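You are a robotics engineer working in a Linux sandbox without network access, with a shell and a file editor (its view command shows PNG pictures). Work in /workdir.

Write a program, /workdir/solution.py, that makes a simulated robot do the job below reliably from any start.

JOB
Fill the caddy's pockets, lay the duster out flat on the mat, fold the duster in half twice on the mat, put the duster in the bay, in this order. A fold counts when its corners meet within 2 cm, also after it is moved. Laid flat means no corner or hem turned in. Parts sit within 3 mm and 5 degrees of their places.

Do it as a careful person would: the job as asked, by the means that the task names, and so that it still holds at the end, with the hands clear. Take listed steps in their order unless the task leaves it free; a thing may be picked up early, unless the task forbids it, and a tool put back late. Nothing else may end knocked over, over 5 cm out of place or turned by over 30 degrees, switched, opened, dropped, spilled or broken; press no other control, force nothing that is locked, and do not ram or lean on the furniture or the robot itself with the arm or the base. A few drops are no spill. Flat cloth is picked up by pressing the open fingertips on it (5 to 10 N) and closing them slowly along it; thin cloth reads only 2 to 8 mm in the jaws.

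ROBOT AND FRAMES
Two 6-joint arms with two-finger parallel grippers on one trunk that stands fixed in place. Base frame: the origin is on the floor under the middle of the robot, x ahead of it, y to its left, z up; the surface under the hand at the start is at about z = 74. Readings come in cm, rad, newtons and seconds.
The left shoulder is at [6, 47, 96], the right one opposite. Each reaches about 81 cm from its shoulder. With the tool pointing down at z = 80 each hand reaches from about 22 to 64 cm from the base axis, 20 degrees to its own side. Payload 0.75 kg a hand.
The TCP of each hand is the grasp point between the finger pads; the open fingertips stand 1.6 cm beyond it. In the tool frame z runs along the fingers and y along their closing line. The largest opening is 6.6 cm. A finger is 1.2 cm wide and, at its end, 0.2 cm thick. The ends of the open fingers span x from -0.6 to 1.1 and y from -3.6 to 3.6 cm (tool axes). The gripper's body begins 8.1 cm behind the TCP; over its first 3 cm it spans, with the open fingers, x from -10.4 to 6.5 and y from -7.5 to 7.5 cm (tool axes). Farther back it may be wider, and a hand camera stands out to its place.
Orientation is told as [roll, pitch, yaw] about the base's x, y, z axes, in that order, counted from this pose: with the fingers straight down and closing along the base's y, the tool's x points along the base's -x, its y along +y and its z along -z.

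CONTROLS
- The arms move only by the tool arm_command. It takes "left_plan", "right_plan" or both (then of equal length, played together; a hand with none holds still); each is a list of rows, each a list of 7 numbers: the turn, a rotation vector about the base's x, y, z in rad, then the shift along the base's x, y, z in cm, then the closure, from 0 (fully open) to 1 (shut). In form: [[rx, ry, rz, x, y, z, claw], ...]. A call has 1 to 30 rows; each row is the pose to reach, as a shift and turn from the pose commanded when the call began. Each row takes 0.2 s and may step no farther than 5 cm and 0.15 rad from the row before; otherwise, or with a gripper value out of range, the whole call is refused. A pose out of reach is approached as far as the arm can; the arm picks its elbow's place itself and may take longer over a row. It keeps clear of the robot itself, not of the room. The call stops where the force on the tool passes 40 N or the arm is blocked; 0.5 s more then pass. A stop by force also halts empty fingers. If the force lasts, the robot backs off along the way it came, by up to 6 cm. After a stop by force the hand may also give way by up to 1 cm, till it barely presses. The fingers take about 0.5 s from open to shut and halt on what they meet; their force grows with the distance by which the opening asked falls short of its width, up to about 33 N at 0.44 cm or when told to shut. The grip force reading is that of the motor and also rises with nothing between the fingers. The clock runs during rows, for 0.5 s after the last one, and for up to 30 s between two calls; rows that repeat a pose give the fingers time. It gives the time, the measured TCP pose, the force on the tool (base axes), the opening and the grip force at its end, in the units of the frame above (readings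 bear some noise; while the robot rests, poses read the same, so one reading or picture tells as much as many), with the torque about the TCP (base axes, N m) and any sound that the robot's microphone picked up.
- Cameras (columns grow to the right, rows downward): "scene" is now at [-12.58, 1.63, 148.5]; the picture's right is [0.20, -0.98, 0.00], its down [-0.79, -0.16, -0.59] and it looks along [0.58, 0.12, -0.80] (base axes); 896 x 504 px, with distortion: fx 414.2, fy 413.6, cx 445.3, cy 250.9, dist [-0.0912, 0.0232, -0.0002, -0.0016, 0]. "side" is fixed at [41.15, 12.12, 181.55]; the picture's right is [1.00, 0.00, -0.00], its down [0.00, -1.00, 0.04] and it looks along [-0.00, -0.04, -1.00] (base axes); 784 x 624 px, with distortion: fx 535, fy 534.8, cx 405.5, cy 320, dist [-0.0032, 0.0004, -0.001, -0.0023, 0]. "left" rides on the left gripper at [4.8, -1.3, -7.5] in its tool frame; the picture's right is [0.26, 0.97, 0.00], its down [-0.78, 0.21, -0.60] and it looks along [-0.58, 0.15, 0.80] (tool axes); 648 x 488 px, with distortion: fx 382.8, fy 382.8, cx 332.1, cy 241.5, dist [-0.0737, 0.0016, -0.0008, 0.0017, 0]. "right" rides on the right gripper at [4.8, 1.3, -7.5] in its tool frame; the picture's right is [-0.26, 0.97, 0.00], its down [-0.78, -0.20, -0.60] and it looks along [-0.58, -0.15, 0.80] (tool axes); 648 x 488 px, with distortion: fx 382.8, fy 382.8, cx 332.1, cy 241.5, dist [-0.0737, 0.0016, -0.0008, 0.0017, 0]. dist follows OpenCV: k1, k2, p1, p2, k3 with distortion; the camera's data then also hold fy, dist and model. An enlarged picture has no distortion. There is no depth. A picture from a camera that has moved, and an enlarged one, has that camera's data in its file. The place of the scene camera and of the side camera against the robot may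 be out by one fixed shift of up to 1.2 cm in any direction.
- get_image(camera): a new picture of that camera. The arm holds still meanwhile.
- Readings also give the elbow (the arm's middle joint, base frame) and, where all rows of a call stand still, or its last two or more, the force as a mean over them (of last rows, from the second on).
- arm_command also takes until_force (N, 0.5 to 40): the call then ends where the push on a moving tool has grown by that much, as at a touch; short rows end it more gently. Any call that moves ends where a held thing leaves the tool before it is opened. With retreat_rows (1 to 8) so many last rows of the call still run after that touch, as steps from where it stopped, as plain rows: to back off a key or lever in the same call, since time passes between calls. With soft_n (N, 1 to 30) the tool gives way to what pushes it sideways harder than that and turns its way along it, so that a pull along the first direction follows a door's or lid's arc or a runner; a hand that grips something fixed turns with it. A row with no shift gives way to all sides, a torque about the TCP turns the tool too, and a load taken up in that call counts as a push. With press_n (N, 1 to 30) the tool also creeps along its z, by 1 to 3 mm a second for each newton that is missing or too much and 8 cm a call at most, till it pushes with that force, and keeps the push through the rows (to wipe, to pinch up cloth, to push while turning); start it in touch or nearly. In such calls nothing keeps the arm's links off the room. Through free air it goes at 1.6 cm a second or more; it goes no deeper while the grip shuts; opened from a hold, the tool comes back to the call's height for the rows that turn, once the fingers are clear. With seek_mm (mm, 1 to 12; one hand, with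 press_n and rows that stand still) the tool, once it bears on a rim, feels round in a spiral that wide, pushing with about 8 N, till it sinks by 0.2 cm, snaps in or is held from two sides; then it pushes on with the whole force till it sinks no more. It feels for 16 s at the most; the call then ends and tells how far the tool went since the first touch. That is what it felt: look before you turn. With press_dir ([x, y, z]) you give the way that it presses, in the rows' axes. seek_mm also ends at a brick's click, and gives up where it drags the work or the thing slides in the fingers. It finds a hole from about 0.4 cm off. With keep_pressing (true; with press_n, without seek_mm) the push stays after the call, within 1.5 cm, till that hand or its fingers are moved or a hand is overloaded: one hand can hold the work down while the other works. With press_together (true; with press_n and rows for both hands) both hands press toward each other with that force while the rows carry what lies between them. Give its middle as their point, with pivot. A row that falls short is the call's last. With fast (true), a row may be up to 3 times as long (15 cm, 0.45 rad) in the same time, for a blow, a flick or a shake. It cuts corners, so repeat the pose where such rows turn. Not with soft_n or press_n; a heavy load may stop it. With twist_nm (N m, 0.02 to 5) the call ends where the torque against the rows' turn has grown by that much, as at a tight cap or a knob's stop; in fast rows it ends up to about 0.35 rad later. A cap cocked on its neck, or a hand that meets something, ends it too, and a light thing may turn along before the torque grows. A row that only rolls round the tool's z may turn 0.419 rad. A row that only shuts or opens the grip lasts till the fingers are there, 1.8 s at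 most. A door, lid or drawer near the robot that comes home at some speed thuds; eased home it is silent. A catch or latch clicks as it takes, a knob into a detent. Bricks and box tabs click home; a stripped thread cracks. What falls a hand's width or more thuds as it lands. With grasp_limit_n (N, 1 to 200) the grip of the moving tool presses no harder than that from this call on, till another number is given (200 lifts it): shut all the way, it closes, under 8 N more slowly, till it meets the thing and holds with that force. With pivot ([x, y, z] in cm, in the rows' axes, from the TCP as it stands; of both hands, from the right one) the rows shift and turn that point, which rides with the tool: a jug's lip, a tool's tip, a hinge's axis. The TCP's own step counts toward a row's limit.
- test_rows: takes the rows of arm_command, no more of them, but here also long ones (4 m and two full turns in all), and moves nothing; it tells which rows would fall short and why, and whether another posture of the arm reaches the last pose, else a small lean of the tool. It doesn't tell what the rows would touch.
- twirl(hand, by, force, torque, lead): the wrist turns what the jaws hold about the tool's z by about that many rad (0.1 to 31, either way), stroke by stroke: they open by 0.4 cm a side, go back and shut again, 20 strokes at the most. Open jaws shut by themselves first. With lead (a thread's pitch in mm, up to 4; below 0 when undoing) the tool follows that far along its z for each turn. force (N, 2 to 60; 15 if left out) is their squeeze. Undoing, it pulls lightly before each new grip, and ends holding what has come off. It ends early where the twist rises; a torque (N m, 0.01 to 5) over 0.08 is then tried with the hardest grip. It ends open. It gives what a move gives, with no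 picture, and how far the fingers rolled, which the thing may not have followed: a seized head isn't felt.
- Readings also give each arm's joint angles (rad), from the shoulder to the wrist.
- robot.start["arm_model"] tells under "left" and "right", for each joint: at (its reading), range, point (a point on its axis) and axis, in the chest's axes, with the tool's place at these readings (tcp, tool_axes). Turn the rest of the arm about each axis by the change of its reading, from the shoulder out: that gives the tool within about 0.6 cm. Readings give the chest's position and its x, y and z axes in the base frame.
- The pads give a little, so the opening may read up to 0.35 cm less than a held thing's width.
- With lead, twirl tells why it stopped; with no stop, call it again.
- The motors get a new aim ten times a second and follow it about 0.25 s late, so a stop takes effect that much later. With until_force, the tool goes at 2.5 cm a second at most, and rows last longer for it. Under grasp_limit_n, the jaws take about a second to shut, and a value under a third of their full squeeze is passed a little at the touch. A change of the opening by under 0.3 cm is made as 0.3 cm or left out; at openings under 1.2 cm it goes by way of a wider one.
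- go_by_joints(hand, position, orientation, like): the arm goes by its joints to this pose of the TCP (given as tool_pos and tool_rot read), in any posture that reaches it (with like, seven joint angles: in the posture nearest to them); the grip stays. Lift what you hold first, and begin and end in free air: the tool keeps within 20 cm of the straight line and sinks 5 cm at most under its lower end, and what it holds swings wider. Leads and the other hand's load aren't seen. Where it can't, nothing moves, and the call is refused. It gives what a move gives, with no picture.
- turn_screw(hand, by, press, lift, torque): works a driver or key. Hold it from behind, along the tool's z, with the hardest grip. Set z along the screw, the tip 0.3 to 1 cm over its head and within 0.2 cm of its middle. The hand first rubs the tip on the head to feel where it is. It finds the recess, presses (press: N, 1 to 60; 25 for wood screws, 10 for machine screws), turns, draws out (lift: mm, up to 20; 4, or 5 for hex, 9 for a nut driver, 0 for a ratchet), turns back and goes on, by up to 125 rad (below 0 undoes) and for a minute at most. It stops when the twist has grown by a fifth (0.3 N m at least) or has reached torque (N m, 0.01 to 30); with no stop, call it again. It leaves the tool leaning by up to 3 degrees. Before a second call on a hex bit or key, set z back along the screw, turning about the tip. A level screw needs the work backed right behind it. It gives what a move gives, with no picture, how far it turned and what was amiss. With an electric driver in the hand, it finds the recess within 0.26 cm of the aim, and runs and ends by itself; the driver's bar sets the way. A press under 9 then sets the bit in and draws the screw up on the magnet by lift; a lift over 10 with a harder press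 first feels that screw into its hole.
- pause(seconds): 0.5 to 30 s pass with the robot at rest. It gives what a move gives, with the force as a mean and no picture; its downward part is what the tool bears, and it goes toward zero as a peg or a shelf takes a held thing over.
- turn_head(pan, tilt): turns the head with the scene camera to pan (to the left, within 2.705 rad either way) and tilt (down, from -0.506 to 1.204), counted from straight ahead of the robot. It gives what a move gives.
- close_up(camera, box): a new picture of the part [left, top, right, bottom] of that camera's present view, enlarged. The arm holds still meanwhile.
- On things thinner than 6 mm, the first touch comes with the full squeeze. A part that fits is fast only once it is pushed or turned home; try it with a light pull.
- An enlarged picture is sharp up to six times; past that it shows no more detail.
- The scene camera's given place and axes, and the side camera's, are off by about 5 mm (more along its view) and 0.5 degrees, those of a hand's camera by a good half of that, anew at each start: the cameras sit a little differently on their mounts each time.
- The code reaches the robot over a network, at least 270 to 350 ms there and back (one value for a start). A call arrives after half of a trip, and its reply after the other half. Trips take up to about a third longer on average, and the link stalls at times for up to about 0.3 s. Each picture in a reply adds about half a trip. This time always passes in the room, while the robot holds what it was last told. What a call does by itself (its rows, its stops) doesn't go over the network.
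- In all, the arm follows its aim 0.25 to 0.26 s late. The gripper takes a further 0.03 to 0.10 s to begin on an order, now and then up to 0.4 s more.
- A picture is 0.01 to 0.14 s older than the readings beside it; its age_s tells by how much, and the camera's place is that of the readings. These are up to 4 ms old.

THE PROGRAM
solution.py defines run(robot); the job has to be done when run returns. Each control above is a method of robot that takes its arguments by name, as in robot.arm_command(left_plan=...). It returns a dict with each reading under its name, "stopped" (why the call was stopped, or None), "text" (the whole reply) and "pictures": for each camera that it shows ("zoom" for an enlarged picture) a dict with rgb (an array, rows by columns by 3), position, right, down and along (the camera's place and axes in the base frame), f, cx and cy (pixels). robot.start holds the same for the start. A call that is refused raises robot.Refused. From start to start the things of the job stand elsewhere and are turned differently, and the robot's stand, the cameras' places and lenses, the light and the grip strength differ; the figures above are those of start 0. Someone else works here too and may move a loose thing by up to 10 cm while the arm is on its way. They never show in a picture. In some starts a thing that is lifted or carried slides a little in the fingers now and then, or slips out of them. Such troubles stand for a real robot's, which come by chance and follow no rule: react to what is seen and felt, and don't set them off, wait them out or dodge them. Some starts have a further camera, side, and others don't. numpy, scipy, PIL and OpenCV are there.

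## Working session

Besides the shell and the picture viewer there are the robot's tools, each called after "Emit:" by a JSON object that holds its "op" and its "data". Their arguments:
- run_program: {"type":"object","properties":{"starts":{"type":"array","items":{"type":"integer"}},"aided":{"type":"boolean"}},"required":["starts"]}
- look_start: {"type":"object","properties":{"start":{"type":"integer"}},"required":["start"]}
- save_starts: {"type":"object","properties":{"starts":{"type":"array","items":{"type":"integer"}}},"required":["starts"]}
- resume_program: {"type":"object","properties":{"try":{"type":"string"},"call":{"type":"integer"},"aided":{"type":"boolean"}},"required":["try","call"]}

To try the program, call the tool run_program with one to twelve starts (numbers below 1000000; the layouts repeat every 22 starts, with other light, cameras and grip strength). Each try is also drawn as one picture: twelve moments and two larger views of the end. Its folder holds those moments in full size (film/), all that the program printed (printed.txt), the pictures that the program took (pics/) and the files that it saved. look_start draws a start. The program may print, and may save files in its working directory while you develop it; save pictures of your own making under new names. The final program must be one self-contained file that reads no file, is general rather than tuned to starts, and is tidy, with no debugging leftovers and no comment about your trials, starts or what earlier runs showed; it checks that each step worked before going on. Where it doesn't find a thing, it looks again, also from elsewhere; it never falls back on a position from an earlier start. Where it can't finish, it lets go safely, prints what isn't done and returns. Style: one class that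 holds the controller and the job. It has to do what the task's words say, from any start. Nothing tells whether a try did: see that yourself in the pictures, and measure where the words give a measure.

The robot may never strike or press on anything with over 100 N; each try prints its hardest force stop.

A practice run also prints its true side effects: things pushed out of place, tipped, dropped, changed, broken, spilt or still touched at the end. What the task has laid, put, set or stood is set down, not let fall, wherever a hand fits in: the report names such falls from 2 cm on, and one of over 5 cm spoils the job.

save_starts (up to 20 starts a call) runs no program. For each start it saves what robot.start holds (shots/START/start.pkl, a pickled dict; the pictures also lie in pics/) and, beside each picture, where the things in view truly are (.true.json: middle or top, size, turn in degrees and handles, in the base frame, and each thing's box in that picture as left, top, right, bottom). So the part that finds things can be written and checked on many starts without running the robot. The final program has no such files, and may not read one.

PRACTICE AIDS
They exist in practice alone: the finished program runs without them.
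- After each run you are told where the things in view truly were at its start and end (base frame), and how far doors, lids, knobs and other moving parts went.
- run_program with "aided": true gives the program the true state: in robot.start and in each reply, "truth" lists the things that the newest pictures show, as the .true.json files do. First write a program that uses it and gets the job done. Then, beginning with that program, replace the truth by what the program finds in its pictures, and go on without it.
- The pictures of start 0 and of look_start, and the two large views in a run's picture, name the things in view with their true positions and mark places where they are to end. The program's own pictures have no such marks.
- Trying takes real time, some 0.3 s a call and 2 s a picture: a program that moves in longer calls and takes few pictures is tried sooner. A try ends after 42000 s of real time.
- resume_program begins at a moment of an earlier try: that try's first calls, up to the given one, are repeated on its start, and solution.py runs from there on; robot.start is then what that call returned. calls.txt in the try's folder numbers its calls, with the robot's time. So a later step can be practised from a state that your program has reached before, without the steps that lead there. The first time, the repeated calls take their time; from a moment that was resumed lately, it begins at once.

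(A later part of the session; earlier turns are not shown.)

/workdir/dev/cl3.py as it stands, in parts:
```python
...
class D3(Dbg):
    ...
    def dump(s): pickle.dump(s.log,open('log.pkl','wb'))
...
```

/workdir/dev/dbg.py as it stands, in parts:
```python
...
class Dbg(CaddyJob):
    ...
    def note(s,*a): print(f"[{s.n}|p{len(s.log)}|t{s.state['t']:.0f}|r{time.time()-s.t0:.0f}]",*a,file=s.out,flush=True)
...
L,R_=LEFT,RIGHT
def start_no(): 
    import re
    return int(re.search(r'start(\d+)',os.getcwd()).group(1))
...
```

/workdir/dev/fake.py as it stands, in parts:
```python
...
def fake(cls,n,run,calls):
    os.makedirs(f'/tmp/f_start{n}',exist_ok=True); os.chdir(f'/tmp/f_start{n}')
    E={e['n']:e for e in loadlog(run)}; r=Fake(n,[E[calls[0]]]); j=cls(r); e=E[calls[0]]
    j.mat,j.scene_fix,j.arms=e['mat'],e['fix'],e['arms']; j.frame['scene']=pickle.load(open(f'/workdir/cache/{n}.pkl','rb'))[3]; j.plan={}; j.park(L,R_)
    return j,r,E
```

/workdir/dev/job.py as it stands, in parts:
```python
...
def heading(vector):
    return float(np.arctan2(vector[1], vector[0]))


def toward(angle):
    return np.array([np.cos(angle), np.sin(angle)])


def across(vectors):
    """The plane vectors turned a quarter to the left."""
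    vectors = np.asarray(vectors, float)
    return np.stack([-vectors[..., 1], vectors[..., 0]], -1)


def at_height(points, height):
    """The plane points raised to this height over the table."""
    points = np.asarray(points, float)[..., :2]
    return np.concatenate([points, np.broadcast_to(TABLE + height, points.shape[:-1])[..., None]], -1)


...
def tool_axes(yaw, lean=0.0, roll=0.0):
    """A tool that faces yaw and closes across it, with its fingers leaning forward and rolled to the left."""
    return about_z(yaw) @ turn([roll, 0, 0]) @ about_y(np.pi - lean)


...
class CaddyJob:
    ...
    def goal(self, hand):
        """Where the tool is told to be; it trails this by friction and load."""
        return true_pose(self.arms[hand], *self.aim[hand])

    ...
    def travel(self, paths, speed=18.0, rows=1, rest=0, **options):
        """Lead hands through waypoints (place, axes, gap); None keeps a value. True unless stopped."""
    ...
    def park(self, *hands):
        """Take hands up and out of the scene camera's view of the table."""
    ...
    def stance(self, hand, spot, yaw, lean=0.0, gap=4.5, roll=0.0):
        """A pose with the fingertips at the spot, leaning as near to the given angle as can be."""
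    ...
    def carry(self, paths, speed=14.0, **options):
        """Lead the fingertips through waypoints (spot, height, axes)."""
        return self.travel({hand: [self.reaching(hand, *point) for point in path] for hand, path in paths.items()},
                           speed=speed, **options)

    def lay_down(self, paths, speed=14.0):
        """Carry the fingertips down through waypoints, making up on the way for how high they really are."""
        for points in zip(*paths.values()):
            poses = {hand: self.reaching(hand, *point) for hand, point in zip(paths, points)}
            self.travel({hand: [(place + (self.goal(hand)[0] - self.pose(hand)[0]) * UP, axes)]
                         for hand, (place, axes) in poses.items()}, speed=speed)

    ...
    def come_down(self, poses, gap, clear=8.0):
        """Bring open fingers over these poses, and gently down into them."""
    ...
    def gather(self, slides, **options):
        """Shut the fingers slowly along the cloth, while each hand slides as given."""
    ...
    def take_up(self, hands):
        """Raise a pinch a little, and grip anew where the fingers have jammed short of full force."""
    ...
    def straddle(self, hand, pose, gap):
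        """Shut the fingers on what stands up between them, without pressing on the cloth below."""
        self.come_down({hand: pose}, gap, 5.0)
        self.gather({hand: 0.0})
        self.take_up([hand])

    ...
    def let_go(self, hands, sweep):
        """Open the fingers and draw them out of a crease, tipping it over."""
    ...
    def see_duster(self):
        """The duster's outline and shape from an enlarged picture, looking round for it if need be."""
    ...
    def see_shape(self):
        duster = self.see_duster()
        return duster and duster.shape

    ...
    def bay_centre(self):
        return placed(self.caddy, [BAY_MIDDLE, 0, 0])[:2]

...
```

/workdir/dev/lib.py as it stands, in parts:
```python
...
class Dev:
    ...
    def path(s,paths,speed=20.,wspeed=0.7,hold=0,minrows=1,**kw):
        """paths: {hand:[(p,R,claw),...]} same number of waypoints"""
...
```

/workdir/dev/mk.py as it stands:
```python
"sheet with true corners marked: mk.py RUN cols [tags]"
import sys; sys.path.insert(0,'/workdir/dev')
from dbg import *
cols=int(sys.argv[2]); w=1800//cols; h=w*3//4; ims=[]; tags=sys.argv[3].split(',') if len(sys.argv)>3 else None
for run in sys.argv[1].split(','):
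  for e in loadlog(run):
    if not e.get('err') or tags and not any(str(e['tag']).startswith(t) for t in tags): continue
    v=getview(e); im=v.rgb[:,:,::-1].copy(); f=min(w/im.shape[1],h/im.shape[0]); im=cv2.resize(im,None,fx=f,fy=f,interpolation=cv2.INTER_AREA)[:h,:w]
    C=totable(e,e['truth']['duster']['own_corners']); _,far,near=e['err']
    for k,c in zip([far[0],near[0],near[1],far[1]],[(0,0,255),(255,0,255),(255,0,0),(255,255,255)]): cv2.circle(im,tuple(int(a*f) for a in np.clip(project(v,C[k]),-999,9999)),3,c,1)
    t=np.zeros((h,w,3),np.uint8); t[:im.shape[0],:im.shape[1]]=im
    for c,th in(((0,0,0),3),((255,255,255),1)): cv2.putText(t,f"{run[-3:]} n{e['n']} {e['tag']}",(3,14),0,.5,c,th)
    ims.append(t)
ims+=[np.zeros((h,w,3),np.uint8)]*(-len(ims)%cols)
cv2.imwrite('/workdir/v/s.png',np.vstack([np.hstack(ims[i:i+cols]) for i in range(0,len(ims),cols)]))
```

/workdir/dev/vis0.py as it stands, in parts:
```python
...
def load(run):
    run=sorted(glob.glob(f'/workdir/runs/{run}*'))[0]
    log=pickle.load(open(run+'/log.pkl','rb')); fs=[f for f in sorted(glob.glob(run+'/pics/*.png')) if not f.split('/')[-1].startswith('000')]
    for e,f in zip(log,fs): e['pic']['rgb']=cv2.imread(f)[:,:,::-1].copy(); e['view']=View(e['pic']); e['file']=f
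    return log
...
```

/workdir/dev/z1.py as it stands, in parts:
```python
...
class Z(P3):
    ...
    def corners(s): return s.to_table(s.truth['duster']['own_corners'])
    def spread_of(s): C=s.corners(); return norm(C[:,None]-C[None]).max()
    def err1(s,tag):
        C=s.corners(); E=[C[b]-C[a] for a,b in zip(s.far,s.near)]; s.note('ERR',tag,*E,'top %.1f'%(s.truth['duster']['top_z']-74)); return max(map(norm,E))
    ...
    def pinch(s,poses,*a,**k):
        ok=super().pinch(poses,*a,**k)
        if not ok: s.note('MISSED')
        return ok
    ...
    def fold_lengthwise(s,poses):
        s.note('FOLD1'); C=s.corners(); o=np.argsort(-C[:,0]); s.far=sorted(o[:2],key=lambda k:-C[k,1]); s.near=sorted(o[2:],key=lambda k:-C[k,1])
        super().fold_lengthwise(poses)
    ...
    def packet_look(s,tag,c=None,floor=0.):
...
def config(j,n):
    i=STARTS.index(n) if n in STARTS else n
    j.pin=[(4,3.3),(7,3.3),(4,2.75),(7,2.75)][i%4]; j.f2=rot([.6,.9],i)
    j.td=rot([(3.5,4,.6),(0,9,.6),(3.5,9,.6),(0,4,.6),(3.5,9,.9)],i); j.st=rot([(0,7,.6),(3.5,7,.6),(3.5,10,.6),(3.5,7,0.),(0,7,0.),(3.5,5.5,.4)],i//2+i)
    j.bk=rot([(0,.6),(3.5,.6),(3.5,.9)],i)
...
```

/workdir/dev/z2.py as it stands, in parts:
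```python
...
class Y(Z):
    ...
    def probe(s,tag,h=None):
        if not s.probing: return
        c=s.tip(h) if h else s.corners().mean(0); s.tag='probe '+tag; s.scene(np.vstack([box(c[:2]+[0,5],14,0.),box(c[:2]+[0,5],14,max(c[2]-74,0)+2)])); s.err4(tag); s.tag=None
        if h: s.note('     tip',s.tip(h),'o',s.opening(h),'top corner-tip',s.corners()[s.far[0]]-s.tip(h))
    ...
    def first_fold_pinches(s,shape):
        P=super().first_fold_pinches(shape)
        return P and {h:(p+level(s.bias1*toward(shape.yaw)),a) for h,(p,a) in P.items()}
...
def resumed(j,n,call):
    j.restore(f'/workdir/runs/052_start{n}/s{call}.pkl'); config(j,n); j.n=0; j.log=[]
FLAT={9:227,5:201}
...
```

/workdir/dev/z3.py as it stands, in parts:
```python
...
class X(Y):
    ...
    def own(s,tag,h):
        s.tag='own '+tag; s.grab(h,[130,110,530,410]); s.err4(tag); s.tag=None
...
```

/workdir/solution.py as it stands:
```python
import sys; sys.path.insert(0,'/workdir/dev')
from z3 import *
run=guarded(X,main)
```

Emit:
{"op": "resume_program", "data": {"try": "052_start9", "call": 227, "aided": true}}

```text
start 9: the program ran to its end; ended at 607 s after 68 calls; force stops 0; side effects: none; picture: runs/054_start9/film.png
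truly, at the start (base frame, cm): lens cleaner bottle middle [56.5, -36.7, 78.8], turned 165.0 degrees; pocket line tester middle [27.2, -33.4, 77.4], turned 69.0 degrees; pocket torch middle [35.5, -31.1, 77.8], turned 45.0 degrees; fuse case middle [42.3, -34.2, 75.8], turned 6.0 degrees; spare lock relay middle [41.6, -25.8, 75.9], turned 62.0 degrees; spare push switch middle [48.1, -28.5, 75.8], turned -164.0 degrees; small screw pot middle [50.2, -36.2, 76.0], turned -158.0 degrees; duster middle [39.4, 13.9, 75.5], its own corners [[44.1, 20.2, 74.1], [40.2, 14.9, 74.1], [29.0, 5.1, 74.1], [29.5, 14.5, 74.1]], 28% lying open; mat top [39.6, -6.0, 74.0], turned -90.0 degrees; bay top [45.6, -52.5, 74.4], turned -90.0 degrees; service caddy middle [38.8, -52.5, 75.2], turned -90.0 degrees; leaflet middle [74.3, -35.7, 87.3], turned -87.0 degrees
truly, at the end (base frame, cm): lens cleaner bottle middle [32.6, -45.7, 79.2], turned 164.0 degrees; pocket line tester middle [32.7, -52.5, 77.8], turned 89.0 degrees; pocket torch middle [32.6, -59.4, 78.2], turned 43.0 degrees; fuse case middle [26.0, -45.1, 76.2], turned -90.0 degrees; spare lock relay middle [26.0, -50.4, 76.3], turned 90.0 degrees; spare push switch middle [26.1, -54.9, 76.2], turned 46.0 degrees; small screw pot middle [26.0, -59.9, 76.4], turned 171.0 degrees; duster middle [34.1, -11.8, 74.5], its own corners [[40.1, -18.3, 74.2], [37.3, -21.4, 74.1], [39.1, -21.1, 74.3], [40.1, -18.0, 74.1]], 28% lying open; mat top [39.6, -6.0, 74.0], turned -90.0 degrees; bay top [45.7, -52.5, 74.4], turned -90.0 degrees; service caddy middle [38.8, -52.5, 75.2], turned -90.0 degrees
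```

```bash
cd /workdir; d=$(ls -d runs/054*); cut -c1-200 $d/log.txt | grep -v -E "saved|  at "; python3 dev/mk.py 054 4
```

```text
[1|p1|t468|r2] LOOK 1.01 at [1.58 0.83] [29.75 29.68 28.97 29.46] 0 [0.38 0.54 0.11 0.06] 0.41 0.03 true 1.0 top 0.7 [29.1, 29.3, 29.4, 29.7, 41.2, 41.9]
[1|p1|t468|r2] FOLD1
[6|p1|t481|r70]   up l [41.58  7.46 75.01] o=0.23 g=31.7 r [ 41.58 -17.71  75.12] o=0.21 g=31.9
[16|p2|t502|r177] LOOK 0.48 at [-1.63  2.1 ] [14.22 29.84 13.53 29.33] -2 [0.51 0.18 0.14 0.11] 0.36 0.05 true 0.51 top 2.1 [29.0, 0.4, 29.3, 1.2, 29.0, 29.3]
[16|p2|t502|r177] ERR fold1 [-1.2 -0.3  0. ] [-0.4  0.  -0.1] top 2.1
[23|p2|t530|r331]   up r [31.99 -4.59 74.94] o=0.36 g=31.7
[29|p2|t542|r374]   up r [37.79 -4.57 75.36] o=0.32 g=31.5
[31|p3|t547|r398] ERR hang2 max 4.2 top 21.1 z4 5.6 | L3 [-3.1   1.01 -1.5 ] | L2 [-0.79  2.8   0.  ] | L1 [-1.39  3.9  -0.4 ]
[31|p3|t547|r398]      tip [ 36.79 -26.38  91.57] o 0.32 top corner-tip [  2.92   1.37 -12.37]
[38|p4|t560|r440] LOOK 0.28 at [-5.18 -5.73] [15.81 14.52 15.62 16.33] -13 [0.12 0.81 0.69 1.74] 1.51 0.09 true 0.28 top 2.4 [2.9, 2.8, 1.0, 0.3, 0.8, 3.1]
[38|p4|t560|r440] ERR fold2 max 3.1 top 2.4 z4 0.3 | L3 [-2.4  -1.29  0.5 ] | L2 [-0.4  0.7  0. ] | L1 [-0.4  0.9 -0.2]
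[43|p5|t569|r455] ERR open max 3.0 top 2.4 z4 0.4 | L3 [-2.4  -1.29  0.6 ] | L2 [-0.3  0.7 -0.2] | L1 [-0.4  0.8 -0.3]
[45|p6|t572|r468] ERR shut max 2.7 top 2.4 z4 1.3 | L3 [-2.6   0.31  0.8 ] | L2 [-0.9  0.2 -1.2] | L1 [-1.   0.4 -1.3]
[46|p6|t574|r475]   up r [ 38.25 -17.37  75.46] o=0.23 g=31.9
[48|p7|t576|r482] ERR lifted max 6.4 top 6.2 z4 5.4 | L3 [-2.4   0.31  0.8 ] | L2 [-0.2 -1.1 -5. ] | L1 [-0.3 -0.7 -5.2]
[50|p8|t578|r491] ERR down max 4.8 top 3.6 z4 3.0 | L3 [-2.5   0.21  0.6 ] | L2 [ 0.6  1.2 -2.5] | L1 [ 0.61  1.6  -2.8 ]
[53|p9|t584|r505] LOOK 0.28 at [-5.22 -6.91] [16.15 15.27 14.34 16.88] -12 [0.37 0.51 0.54 1.27] 0.98 0.12 true 0.28 top 2.8 [4.3, 2.0, 2.9, 0.4, 2.6, 4.5]
[53|p9|t584|r505] ERR edge max 4.5 top 2.8 z4 0.2 | L3 [-1.7  -0.99 -0.1 ] | L2 [0.81 2.5  0.2 ] | L1 [0.81 2.8  0.  ]
[58|p10|t592|r518] ERR open max 4.5 top 2.8 z4 0.2 | L3 [-1.7  -0.99 -0.1 ] | L2 [0.81 2.5  0.2 ] | L1 [0.81 2.8  0.  ]
[60|p11|t595|r532] ERR shut max 4.1 top 2.8 z4 1.1 | L3 [-0.61 -2.   -1.  ] | L2 [ 2.5   0.59 -0.8 ] | L1 [ 2.4   0.79 -1.  ]
[61|p11|t597|r540]   up r [ 37.14 -19.01  75.42] o=0.15 g=32.2
[63|p12|t598|r547] ERR lifted max 6.0 top 5.4 z4 5.4 | L3 [-0.01 -2.6  -5.  ] | L2 [ 2.8   0.49 -5.2 ] | L1 [ 2.8   0.79 -5.3 ]
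[65|p13|t600|r556] ERR down max 4.8 top 3.6 z4 3.6 | L3 [-0.6 -1.  -3.4] | L2 [ 2.21  1.99 -3.4 ] | L1 [ 2.21  2.39 -3.5 ]
[68|p14|t607|r568] LOOK 0.29 at [-5.59 -6.19] [16.   15.71 14.74 16.54] -13 [0.4  0.56 0.58 0.94] 0.97 0.08 true 0.28 top 2.8 [4.2, 1.8, 3.3, 0.3, 3.0, 4.4]
[68|p14|t607|r568] ERR corner max 4.4 top 2.8 z4 0.3 | L3 [-1.8  -0.29 -0.2 ] | L2 [ 1.01  2.8  -0.1 ] | L1 [ 1.01  3.1  -0.2 ]
```

View /workdir/v/s.png

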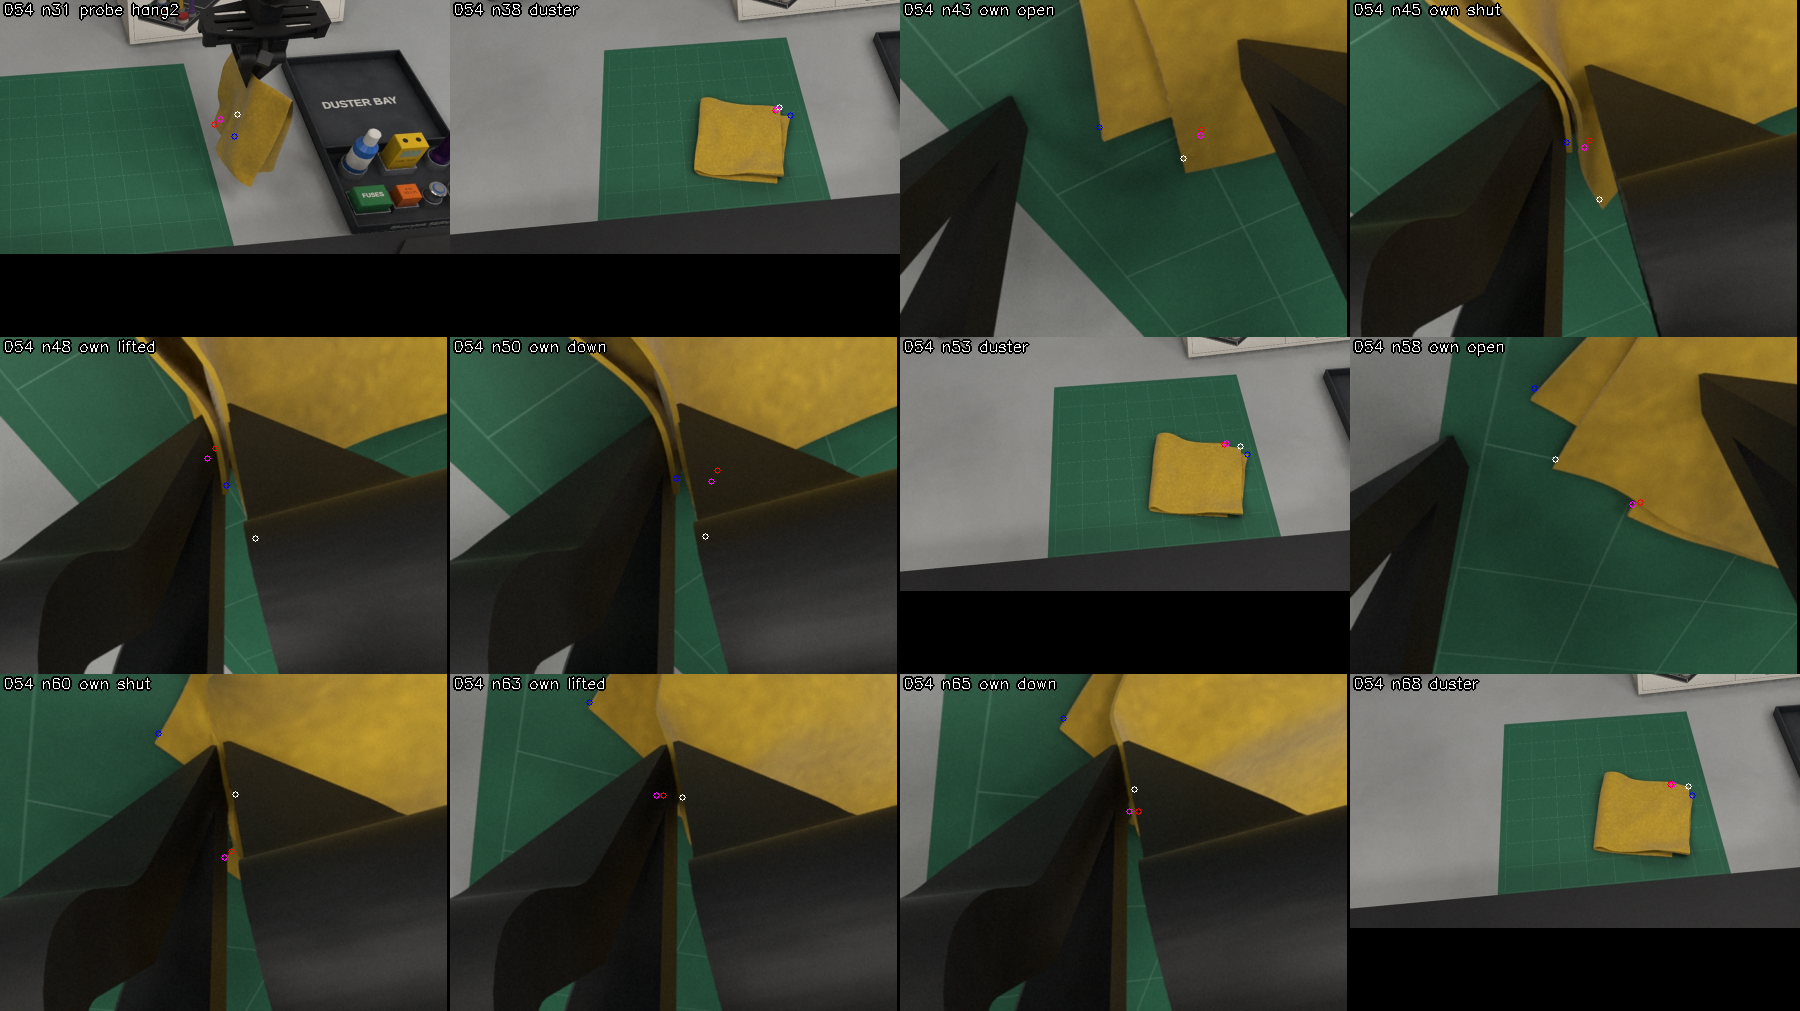

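```bash
cd /workdir; for s in 0 1 3 5 8 9 10 13 16; do grep -E "FOLD2|  up |ERR fold2|ERR still" runs/052_start$s/log.txt | awk '/FOLD2/{p=1;printf "%s ",$3;next} p&&/ up /{match($0,/o=[0-9.]+/);printf "%s ",substr($0,RSTART,RLENGTH)} p&&/ERR/{sub(/.*ERR/,"");print;p=0}'; done
cat > dev/z4.py <<'E'
from z3 import *
class W(X):
    def err4(s,tag):
        C=s.corners(); o=C[s.near[0]]; s.log[-1]['err']=(tag,s.far,s.near); s.dump()
        s.note('ERR',tag,'max %.1f'%s.spread_of(),'top %.1f'%(s.truth['duster']['top_z']-74),'z3 %.1f'%(o[2]-74),'| L4',C[s.far[0]]-o,'| L2',C[s.near[1]]-o,'| L1',C[s.far[1]]-o)
    def crimp(s,hand,pose,lift=4.):
        s.travel({hand: [(pose[0] + lift * UP,), (pose[0] + 0.5 * UP,), (None, None, 2.0), (pose[0] + 6 * UP,)]}, speed=7)
    def fold2(s,strip,stops=(0.,3.5),roll=.4,drag=4.,lean=0.):
        hand, middle = LEFT if strip.centre[1] > 3 else RIGHT, strip.corners.mean(0)+[0,s.shift2]
        crease = strip.corners[1:3].mean(0) + 1.2 * toward(strip.yaw)+[0,s.shift2]
        pose = s.stance(hand, at_height(crease, 0.3), strip.yaw, gap=6.5)
        if not (pose and s.pinch({hand: pose}, 6.5, middle)): s.park(hand); return
        for along in stops:
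            s.crimp(hand,pose); s.probe('crimped',hand)
            pose = s.stance(hand, at_height(middle+along*toward(strip.yaw), 0.45), strip.yaw); s.straddle(hand, pose, 4.5)
        end = np.maximum(s.mat.centre - [9.5, 7], [37, 6 if hand == LEFT else -30])+[along,0]
        way=lambda back,height,r:(end+[0,back],height,tool_axes(0.,lean*min(height/8,1),r),(0,-SIDE[hand]))
        s.carry({hand: [(middle+along*toward(strip.yaw), 11.0, pose[1]), way(13+drag+2,17.5,0.)]}, speed=10, rest=3)
        s.probe('hang2',hand)
        s.lay_down({hand:[way(12+drag,12.5,.3*roll),way(7,8.5,.7*roll),way(1.5,3.4,roll),way(0,1.4,.5*roll)]},10)
        s.left_at=s.pose(hand); s.probe('down2',hand)
        s.travel({hand:[(None,None,2.5),(s.goal(hand)[0]-5*s.goal(hand)[1][:,2],)]},speed=7); s.park(hand)
        s.along=along
    def restraddle(s,hand):
        place,axes=s.left_at; pose=(place-.5*UP-[0,.6,0],axes)
        s.come_down({hand:pose},5.5,5.); s.own('open',hand); s.gather({hand:np.array([0,1.,0])}); s.own('shut',hand); s.take_up([hand])
    def hang_in_bay(s,roll=.4,lean=0.):
        yaw, start = heading(s.caddy[1][:, 0]), s.tip(RIGHT)[:2]
        end = s.bay_centre() - 5.8 * across(toward(yaw)) + (s.along-0.3) * toward(yaw)
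        way=lambda back,height,r:(end+back*across(toward(yaw)),height,tool_axes(yaw,lean*min(height/8,1),r),(0,1))
        s.carry({R_:[(start+[0,6],10.,tool_axes(0.),(0,1)),(start+[0,8],19.,tool_axes(0.),(0,1)),way(19,20.,0.),way(12.5,20.,0.)]},speed=10,rest=3); s.probe('hangb',R_)
        s.lay_down({R_:[way(12.5,13.,.3*roll),way(7,9.,.7*roll),way(1.5,3.8,roll),way(0,1.8,roll)]},9); s.probe('downb',R_)
        s.let_go([RIGHT], -2.5 * across(toward(yaw)))
def main(j):
    n=start_no(); resumed(j,n,FLAT[n]); j.bias1=.6; j.shift2=.0
    d=j.see_duster(); j.fold_lengthwise(j.first_fold_pinches(d.shape)); sh=j.see_shape(); j.err1('fold1')
    j.fold2(sh); p=j.see_shape(); j.err4('fold2')
    j.restraddle(R_); j.hang_in_bay(); j.packet_look('bay',j.bay_centre(),FLOOR)
E
sed -i 's/from z3/from z4/; s/guarded(X/guarded(W/' solution.py
cat > /tmp/t3.py <<'E'
import sys; sys.path.insert(0,'/workdir/dev')
from fake import *
from z4 import *
for n,flat,strip,packet in((9,227,242,404),):
    j,r,E=fake(W,n,f'052_start{n}',[flat]); D=[k for k,e in E.items() if e['tag']=='duster']; near=lambda k:E[min(D,key=lambda a:abs(a-k))]
    st=pickle.load(open(f'/workdir/runs/052_start{n}/s{flat}.pkl','rb')); j.caddy,j.found=st['caddy'],st['found']; config(j,n); j.bias1=.45
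    d=j.see_duster(); j.fold_lengthwise(j.first_fold_pinches(d.shape)); r.pics=[near(strip)]; sh=j.see_shape(); j.err1('fold1')
    j.fold2(sh); r.pics=[near(packet)]; p=j.see_shape(); j.err4('fold2')
    j.restraddle(R_); j.hang_in_bay()
    print(n,''.join(l.split(']',1)[1][:150].rstrip()+'\n' for l in open('log.txt') if not any(w in l for w in('ERR','  at ','saved','quad','LOOK','down','width','pair'))))
E
python3 /tmp/t3.py
```

```text
0.6 o=0.42 o=0.37  fold2 max 2.1 top 2.7 | inL [-0.01 -0.5  -0.1 ] | inR [-0.4   0.21 -0.2 ] | outR [ 1.08 -1.32 -0.2 ]
0.9 o=0.22 o=0.34  fold2 max 2.6 top 2.8 | inL [-1.4   0.49  0.3 ] | inR [-1.6  -0.01  0.  ] | outR [-0.88 -2.01  0.1 ]
0.6 o=0.32 o=0.42  fold2 max 3.1 top 3.4 | inL [-0.6  0.6 -0.2] | inR [-1.    0.19 -0.3 ] | outR [-1.88 -2.21 -0.3 ]
0.9 o=0.43 o=0.32  fold2 max 3.4 top 2.7 | inL [ 0.1  0.5 -0.8] | inR [-2.41 -1.59 -1.3 ] | outR [ 0.99 -1.4  -1.3 ]
0.6 o=0.38 o=0.34  fold2 max 1.7 top 2.4 | inL [ 0.2  0.1 -0.9] | inR [-0.5   0.29 -0.9 ] | outR [ 0.71 -0.89 -1.2 ]
0.9 o=0.23 o=0.27  still strip [-1.7  -0.59  0.  ] [-2.   -0.29  0.  ] top 4.1
0.6 o=0.21 o=0.36  fold2 max 2.5 top 3.8 | inL [-1.9   0.81 -1.4 ] | inR [-1.6   0.41 -1.5 ] | outR [-1.6   0.21 -1.6 ]
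0.9 o=0.32 o=0.36  fold2 max 4.3 top 2.7 | inL [ 2.6   0.69 -0.4 ] | inR [ 2.8  -0.01 -1.1 ] | outR [ 4.   -0.51 -1.6 ]
0.6 o=0.25 o=0.29  still strip [-1.89  2.71  0.  ] [-1.01 -2.3  -1.6 ] top 4.7
0.6 o=0.34 o=0.32  fold2 max 2.4 top 2.8 | inL [-1.9  0.6 -0.5] | inR [-1.1  0.1 -0.5] | outR [-0.5 -1.4 -0.4]
0.9 o=0.41 o=0.31  still strip [ 0.19  1.4  -1.7 ] [ 0.2 -0.3 -1. ] top 5.3
0.6 o=0.41 o=0.34  fold2 max 8.1 top 3.1 | inL [-0.4 -0.4  0. ] | inR [-2.8   0.38  0.  ] | outR [-6.27 -5.14  0.  ]
0.9 o=0.25 o=0.21  still strip [-2.32  0.96  0.8 ] [-1.97 -1.64  0.  ] top 3.7
0.6 o=0.29 o=0.32  fold2 max 1.4 top 2.5 | inL [-0.1  0.2 -0.1] | inR [-1.2   0.08 -0.8 ] | outR [-0.29 -0.61 -1.1 ]
0.9 o=0.38 o=0.32  fold2 max 5.4 top 3.4 | inL [-1.71  0.57 -0.9 ] | inR [-0.59 -0.51 -0.9 ] | outR [-4.76 -2.29 -0.9 ]
9  FOLD1
   up l [41.75  7.43 77.1 ] o=0.4 g=30 r [ 41.7  -17.74  77.1 ] o=0.4 g=30
   up r [31.97 -3.97 77.1 ] o=0.4 g=30
      tip [31.98 -3.97 79.6 ] o 2.0 top corner-tip [12.85 14.65 -5.5 ]
   up r [37.88 -4.   77.25] o=0.4 g=30
      tip [37.9  -4.   79.75] o 2.0 top corner-tip [ 6.94 14.68 -5.65]
   up r [41.38 -3.93 77.25] o=0.4 g=30
      tip [40.52  6.   90.8 ] o 0.4 top corner-tip [  4.31   4.68 -16.7 ]
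      tip [ 40.52 -13.01  75.4 ] o 0.4 top corner-tip [ 4.31 23.69 -1.3 ]
   up r [ 40.52 -12.61  77.7 ] o=0.4 g=30
      tip [ 48.69 -45.75  93.3 ] o 0.4 top corner-tip [ -8.49  46.54 -19.  ]
      tip [ 48.7  -58.26  75.8 ] o 0.4 top corner-tip [-8.5  59.05 -1.5 ]
```

Emit:
{"op": "resume_program", "data": {"try": "052_start9", "call": 227, "aided": true}}

```text
start 9: the program ran to its end; ended at 617 s after 69 calls; force stops 0; side effects: none; picture: runs/055_start9/film.png
truly, at the start (base frame, cm): lens cleaner bottle middle [56.5, -36.7, 78.8], turned 165.0 degrees; pocket line tester middle [27.2, -33.4, 77.4], turned 69.0 degrees; pocket torch middle [35.5, -31.1, 77.8], turned 45.0 degrees; fuse case middle [42.3, -34.2, 75.8], turned 6.0 degrees; spare lock relay middle [41.6, -25.8, 75.9], turned 62.0 degrees; spare push switch middle [48.1, -28.5, 75.8], turned -164.0 degrees; small screw pot middle [50.2, -36.2, 76.0], turned -158.0 degrees; duster middle [39.4, 13.9, 75.5], its own corners [[44.1, 20.2, 74.1], [40.2, 14.9, 74.1], [29.0, 5.1, 74.1], [29.5, 14.5, 74.1]], 28% lying open; mat top [39.6, -6.0, 74.0], turned -90.0 degrees; bay top [45.6, -52.5, 74.4], turned -90.0 degrees; service caddy middle [38.8, -52.5, 75.2], turned -90.0 degrees; leaflet middle [74.3, -35.7, 87.3], turned -87.0 degrees
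truly, at the end (base frame, cm): lens cleaner bottle middle [32.6, -45.7, 79.2], turned 164.0 degrees; pocket line tester middle [32.7, -52.5, 77.8], turned 89.0 degrees; pocket torch middle [32.6, -59.4, 78.2], turned 43.0 degrees; fuse case middle [26.0, -45.1, 76.2], turned -90.0 degrees; spare lock relay middle [26.0, -50.4, 76.3], turned 90.0 degrees; spare push switch middle [26.1, -54.9, 76.2], turned 46.0 degrees; small screw pot middle [26.0, -59.9, 76.4], turned 171.0 degrees; duster middle [44.7, -52.1, 75.6], its own corners [[51.3, -44.8, 74.5], [50.0, -45.1, 74.5], [53.0, -48.7, 74.5], [49.4, -44.4, 74.8]], 24% lying open; mat top [39.6, -6.0, 74.0], turned -90.0 degrees; bay top [45.7, -52.5, 74.4], turned -90.0 degrees; service caddy middle [38.8, -52.5, 75.2], turned -90.0 degrees
```

```bash
cd /workdir; d=$(ls -d runs/055*); cut -c1-200 $d/log.txt | grep -v -E "saved|  at "; python3 dev/mk.py 055 4
```

```text
[1|p1|t468|r2] LOOK 1.01 at [1.58 0.83] [29.75 29.68 28.97 29.46] 0 [0.38 0.54 0.11 0.06] 0.41 0.03 true 1.0 top 0.7 [29.1, 29.3, 29.4, 29.7, 41.2, 41.9]
[1|p1|t468|r2] FOLD1
[7|p1|t489|r81]   up l [41.31  7.76 74.97] o=0.23 g=31.6 r [ 41.57 -17.54  75.34] o=0.21 g=32.6
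[17|p2|t509|r164] LOOK 0.50 at [-2.42  1.72] [14.57 29.93 14.87 29.33] -3 [0.34 1.71 1.34 0.42] 1.39 0.04 true 0.51 top 2.6 [29.3, 1.8, 23.8, 3.9, 27.7, 25.3]
[17|p2|t509|r164] ERR fold1 [ 0.31  3.9  -0.5 ] [-0.91 -1.5  -0.1 ] top 2.6
[23|p2|t529|r281]   up r [30.68 -4.14 74.69] o=0.29 g=31.5
[25|p3|t532|r302] ERR crimped max 28.5 top 3.8 z3 0.1 | L4 [ 0.49 -3.9   0.4 ] | L2 [ -1.3 -28.5   0. ] | L1 [ -0.19 -27.3    0.1 ]
[25|p3|t532|r302]      tip [30.15 -4.93 79.51] o 1.99 top corner-tip [12.36 10.52 -5.01]
[30|p3|t547|r359]   up r [36.93 -4.43 75.58] o=0.29 g=32.0
[32|p4|t550|r375] ERR crimped max 24.0 top 4.8 z3 0.1 | L4 [ 0.49 -3.5   0.5 ] | L2 [ -1.38 -24.     0.  ] | L1 [ -0.08 -22.8    0.1 ]
[32|p4|t550|r375]      tip [36.48 -5.3  79.52] o 1.99 top corner-tip [ 5.52  8.58 -4.92]
[37|p4|t560|r415]   up r [40.39 -4.78 75.46] o=0.36 g=32.2
[39|p5|t564|r442] ERR hang2 max 6.0 top 20.6 z3 6.4 | L4 [-3.1   1.31  0.7 ] | L2 [-1.7  -0.49 -0.7 ] | L1 [ 1.09 -2.9   0.2 ]
[39|p5|t564|r442]      tip [40.16  5.43 91.37] o 0.36 top corner-tip [ -0.84   3.57 -10.27]
[44|p6|t571|r491] ERR down2 max 4.3 top 5.9 z3 0.1 | L4 [-2.9   0.31  0.3 ] | L2 [-1.5   0.11  0.  ] | L1 [ 0.59 -2.1   0.  ]
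[44|p6|t571|r491]      tip [ 39.99 -13.63  76.5 ] o 0.34 top corner-tip [ 0.2  10.82 -2.1 ]
[47|p7|t577|r511] LOOK 0.22 at [-3.29 -4.07] [15.37 15.49 10.57 15.43] -1 [0.96 1.43 0.64 0.82] 0.87 0.29 true 0.23 top 4.7 [1.5, 3.0, 4.3, 2.9, 2.2, 1.5]
[47|p7|t577|r511] ERR fold2 max 4.3 top 4.7 z3 0.1 | L4 [-2.9   0.41  0.3 ] | L2 [-1.5   0.11  0.  ] | L1 [ 0.59 -2.1   0.  ]
[51|p8|t584|r530] ERR open max 4.4 top 4.6 z3 0.1 | L4 [-2.9   0.41  0.3 ] | L2 [-1.5   0.21  0.1 ] | L1 [ 0.69 -2.1   0.  ]
[53|p9|t587|r549] ERR shut max 5.3 top 4.1 z3 0.1 | L4 [-2.8   0.31  0.1 ] | L2 [-1.5  -0.19  0.  ] | L1 [ 1.39 -2.9   0.  ]
[54|p9|t589|r557]   up r [ 39.82 -13.33  77.39] o=0.21 g=31.7
[57|p10|t598|r614] ERR hangb max 5.5 top 20.4 z3 5.3 | L4 [-1.7   1.11  0.4 ] | L2 [-1.1 -0.2 -0.3] | L1 [ 1.79 -3.11  1.2 ]
[57|p10|t598|r614]      tip [ 48.46 -45.93  94.07] o 0.19 top corner-tip [  0.68   2.2  -14.37]
[62|p11|t605|r666] ERR downb max 5.4 top 4.2 z3 0.5 | L4 [-2.    0.41  0.3 ] | L2 [-1.3 -0.3  0. ] | L1 [ 1.59 -3.61  0.1 ]
[62|p11|t605|r666]      tip [ 48.19 -57.88  75.93] o 0.21 top corner-tip [ 1.26 13.04 -1.13]
[66|p12|t612|r695] ERR bay max 5.6 top 4.5 z3 0.5 | L4 [-1.9   0.41  0.3 ] | L2 [-1.3 -0.3  0. ] | L1 [ 1.69 -3.91  0.  ]
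[69|p13|t617|r706]   hand [15.85 16.81 12.63 15.51] [2.32 2.04 2.48 0.56] 1.65 0.30 True [-0.34  0.56]
```

View /workdir/v/s.png

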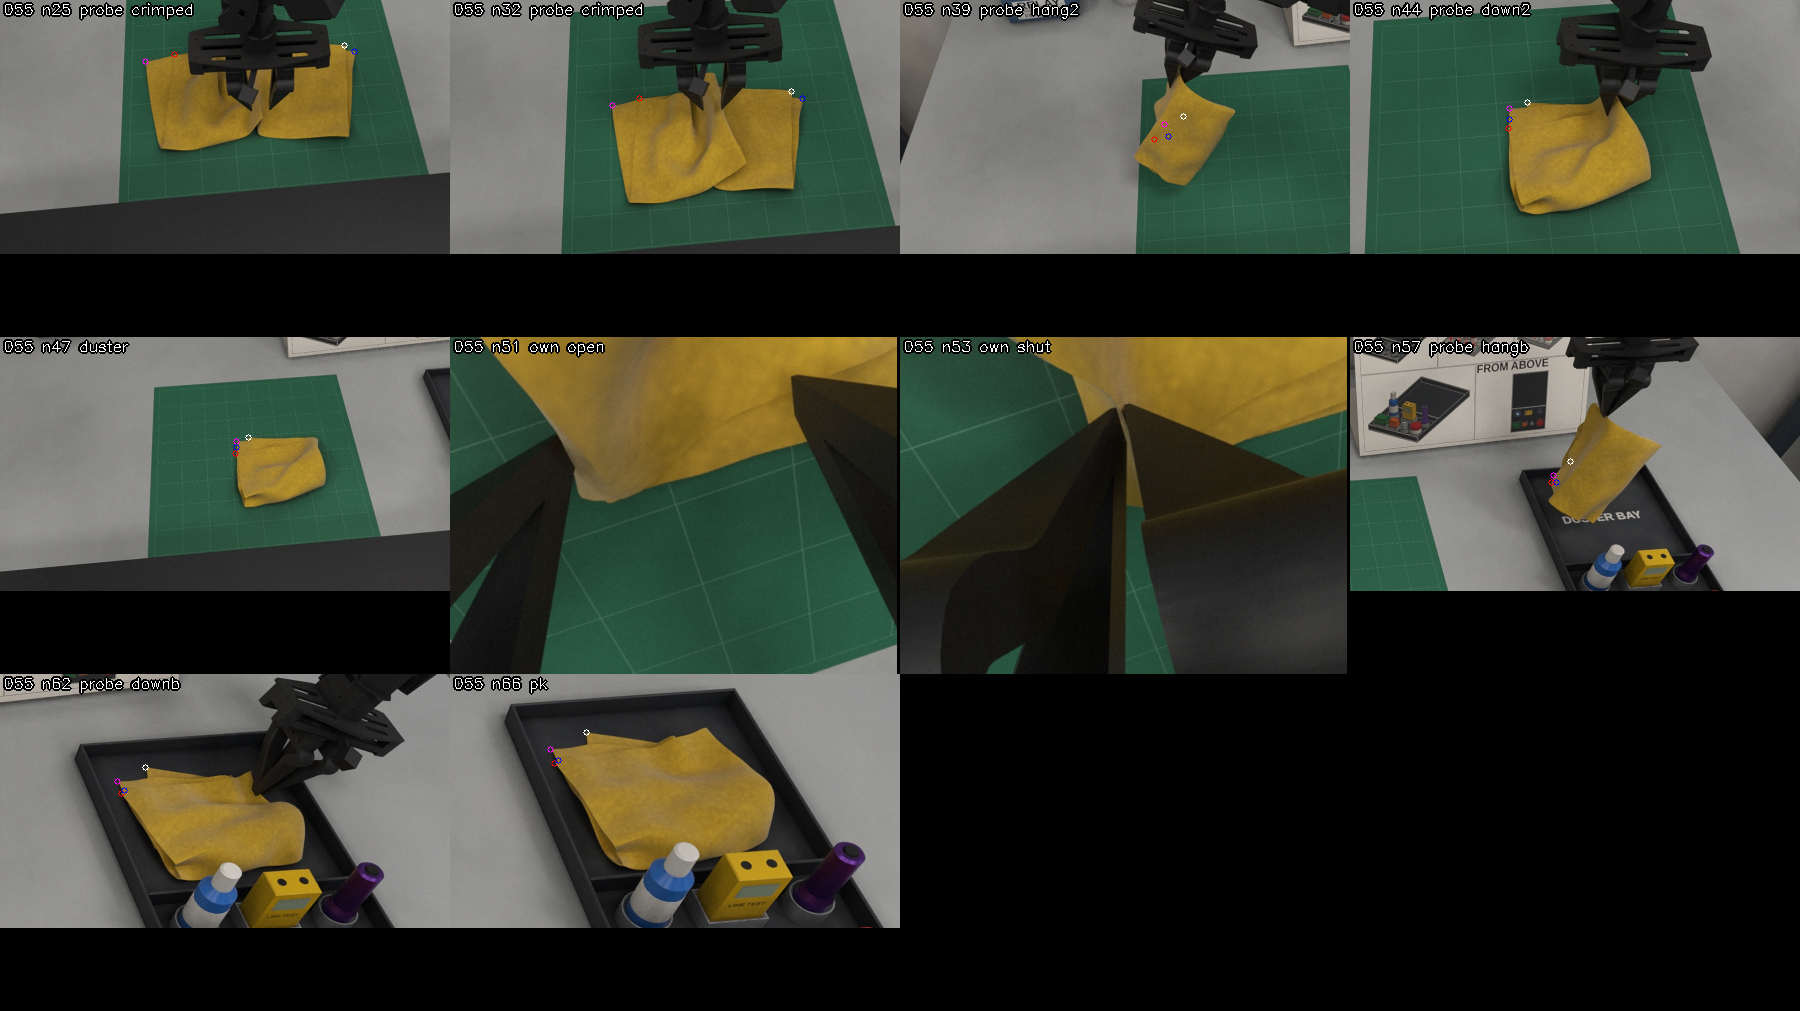

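```bash
cd /workdir; ls; ls src dev; wc -l src/*.py; cat solution.py
```

```text
cache
dev
pics
runs
shots
solution.py
src
start0
v
dev:
__pycache__
b_044.py
build.py
byv.py
cal.pkl
cl.py
cl2.py
cl3.py
corner.py
crep.py
dbg.py
ear.py
f1tab.py
f_044.py
f_old.py
fake.py
full.py
job.py
job_050.py
job_052.py
last.py
lib.py
mk.py
multi.py
pa.py
pick.py
ps.py
pv.py
rep.py
sheet.py
st2.py
states.py
t1.py
t10.py
t11.py
t12.py
t13.py
t14.py
t15.py
t16.py
t17.py
t18.py
t19.py
t2.py
t20.py
t21.py
t22.py
t23.py
t24.py
t25.py
t26.py
t27.py
t28.py
t29.py
t3.py
t30.py
t31.py
t32.py
t4.py
t5.py
t6.py
t7.py
t8.py
t9.py
tipdata.py
vis0.py
x1.py
x2.py
x3.py
x4.py
y1.py
z1.py
z2.py
z3.py
z4.py

src:
a_geom.py
b_cloth.py
c_parts.py
d_ctrl.py
e_caddy.py
f_duster.py
  397 src/a_geom.py
  177 src/b_cloth.py
  322 src/c_parts.py
  202 src/d_ctrl.py
  295 src/e_caddy.py
  513 src/f_duster.py
 1906 total
import sys; sys.path.insert(0,'/workdir/dev')
from z4 import *
run=guarded(W,main)
```

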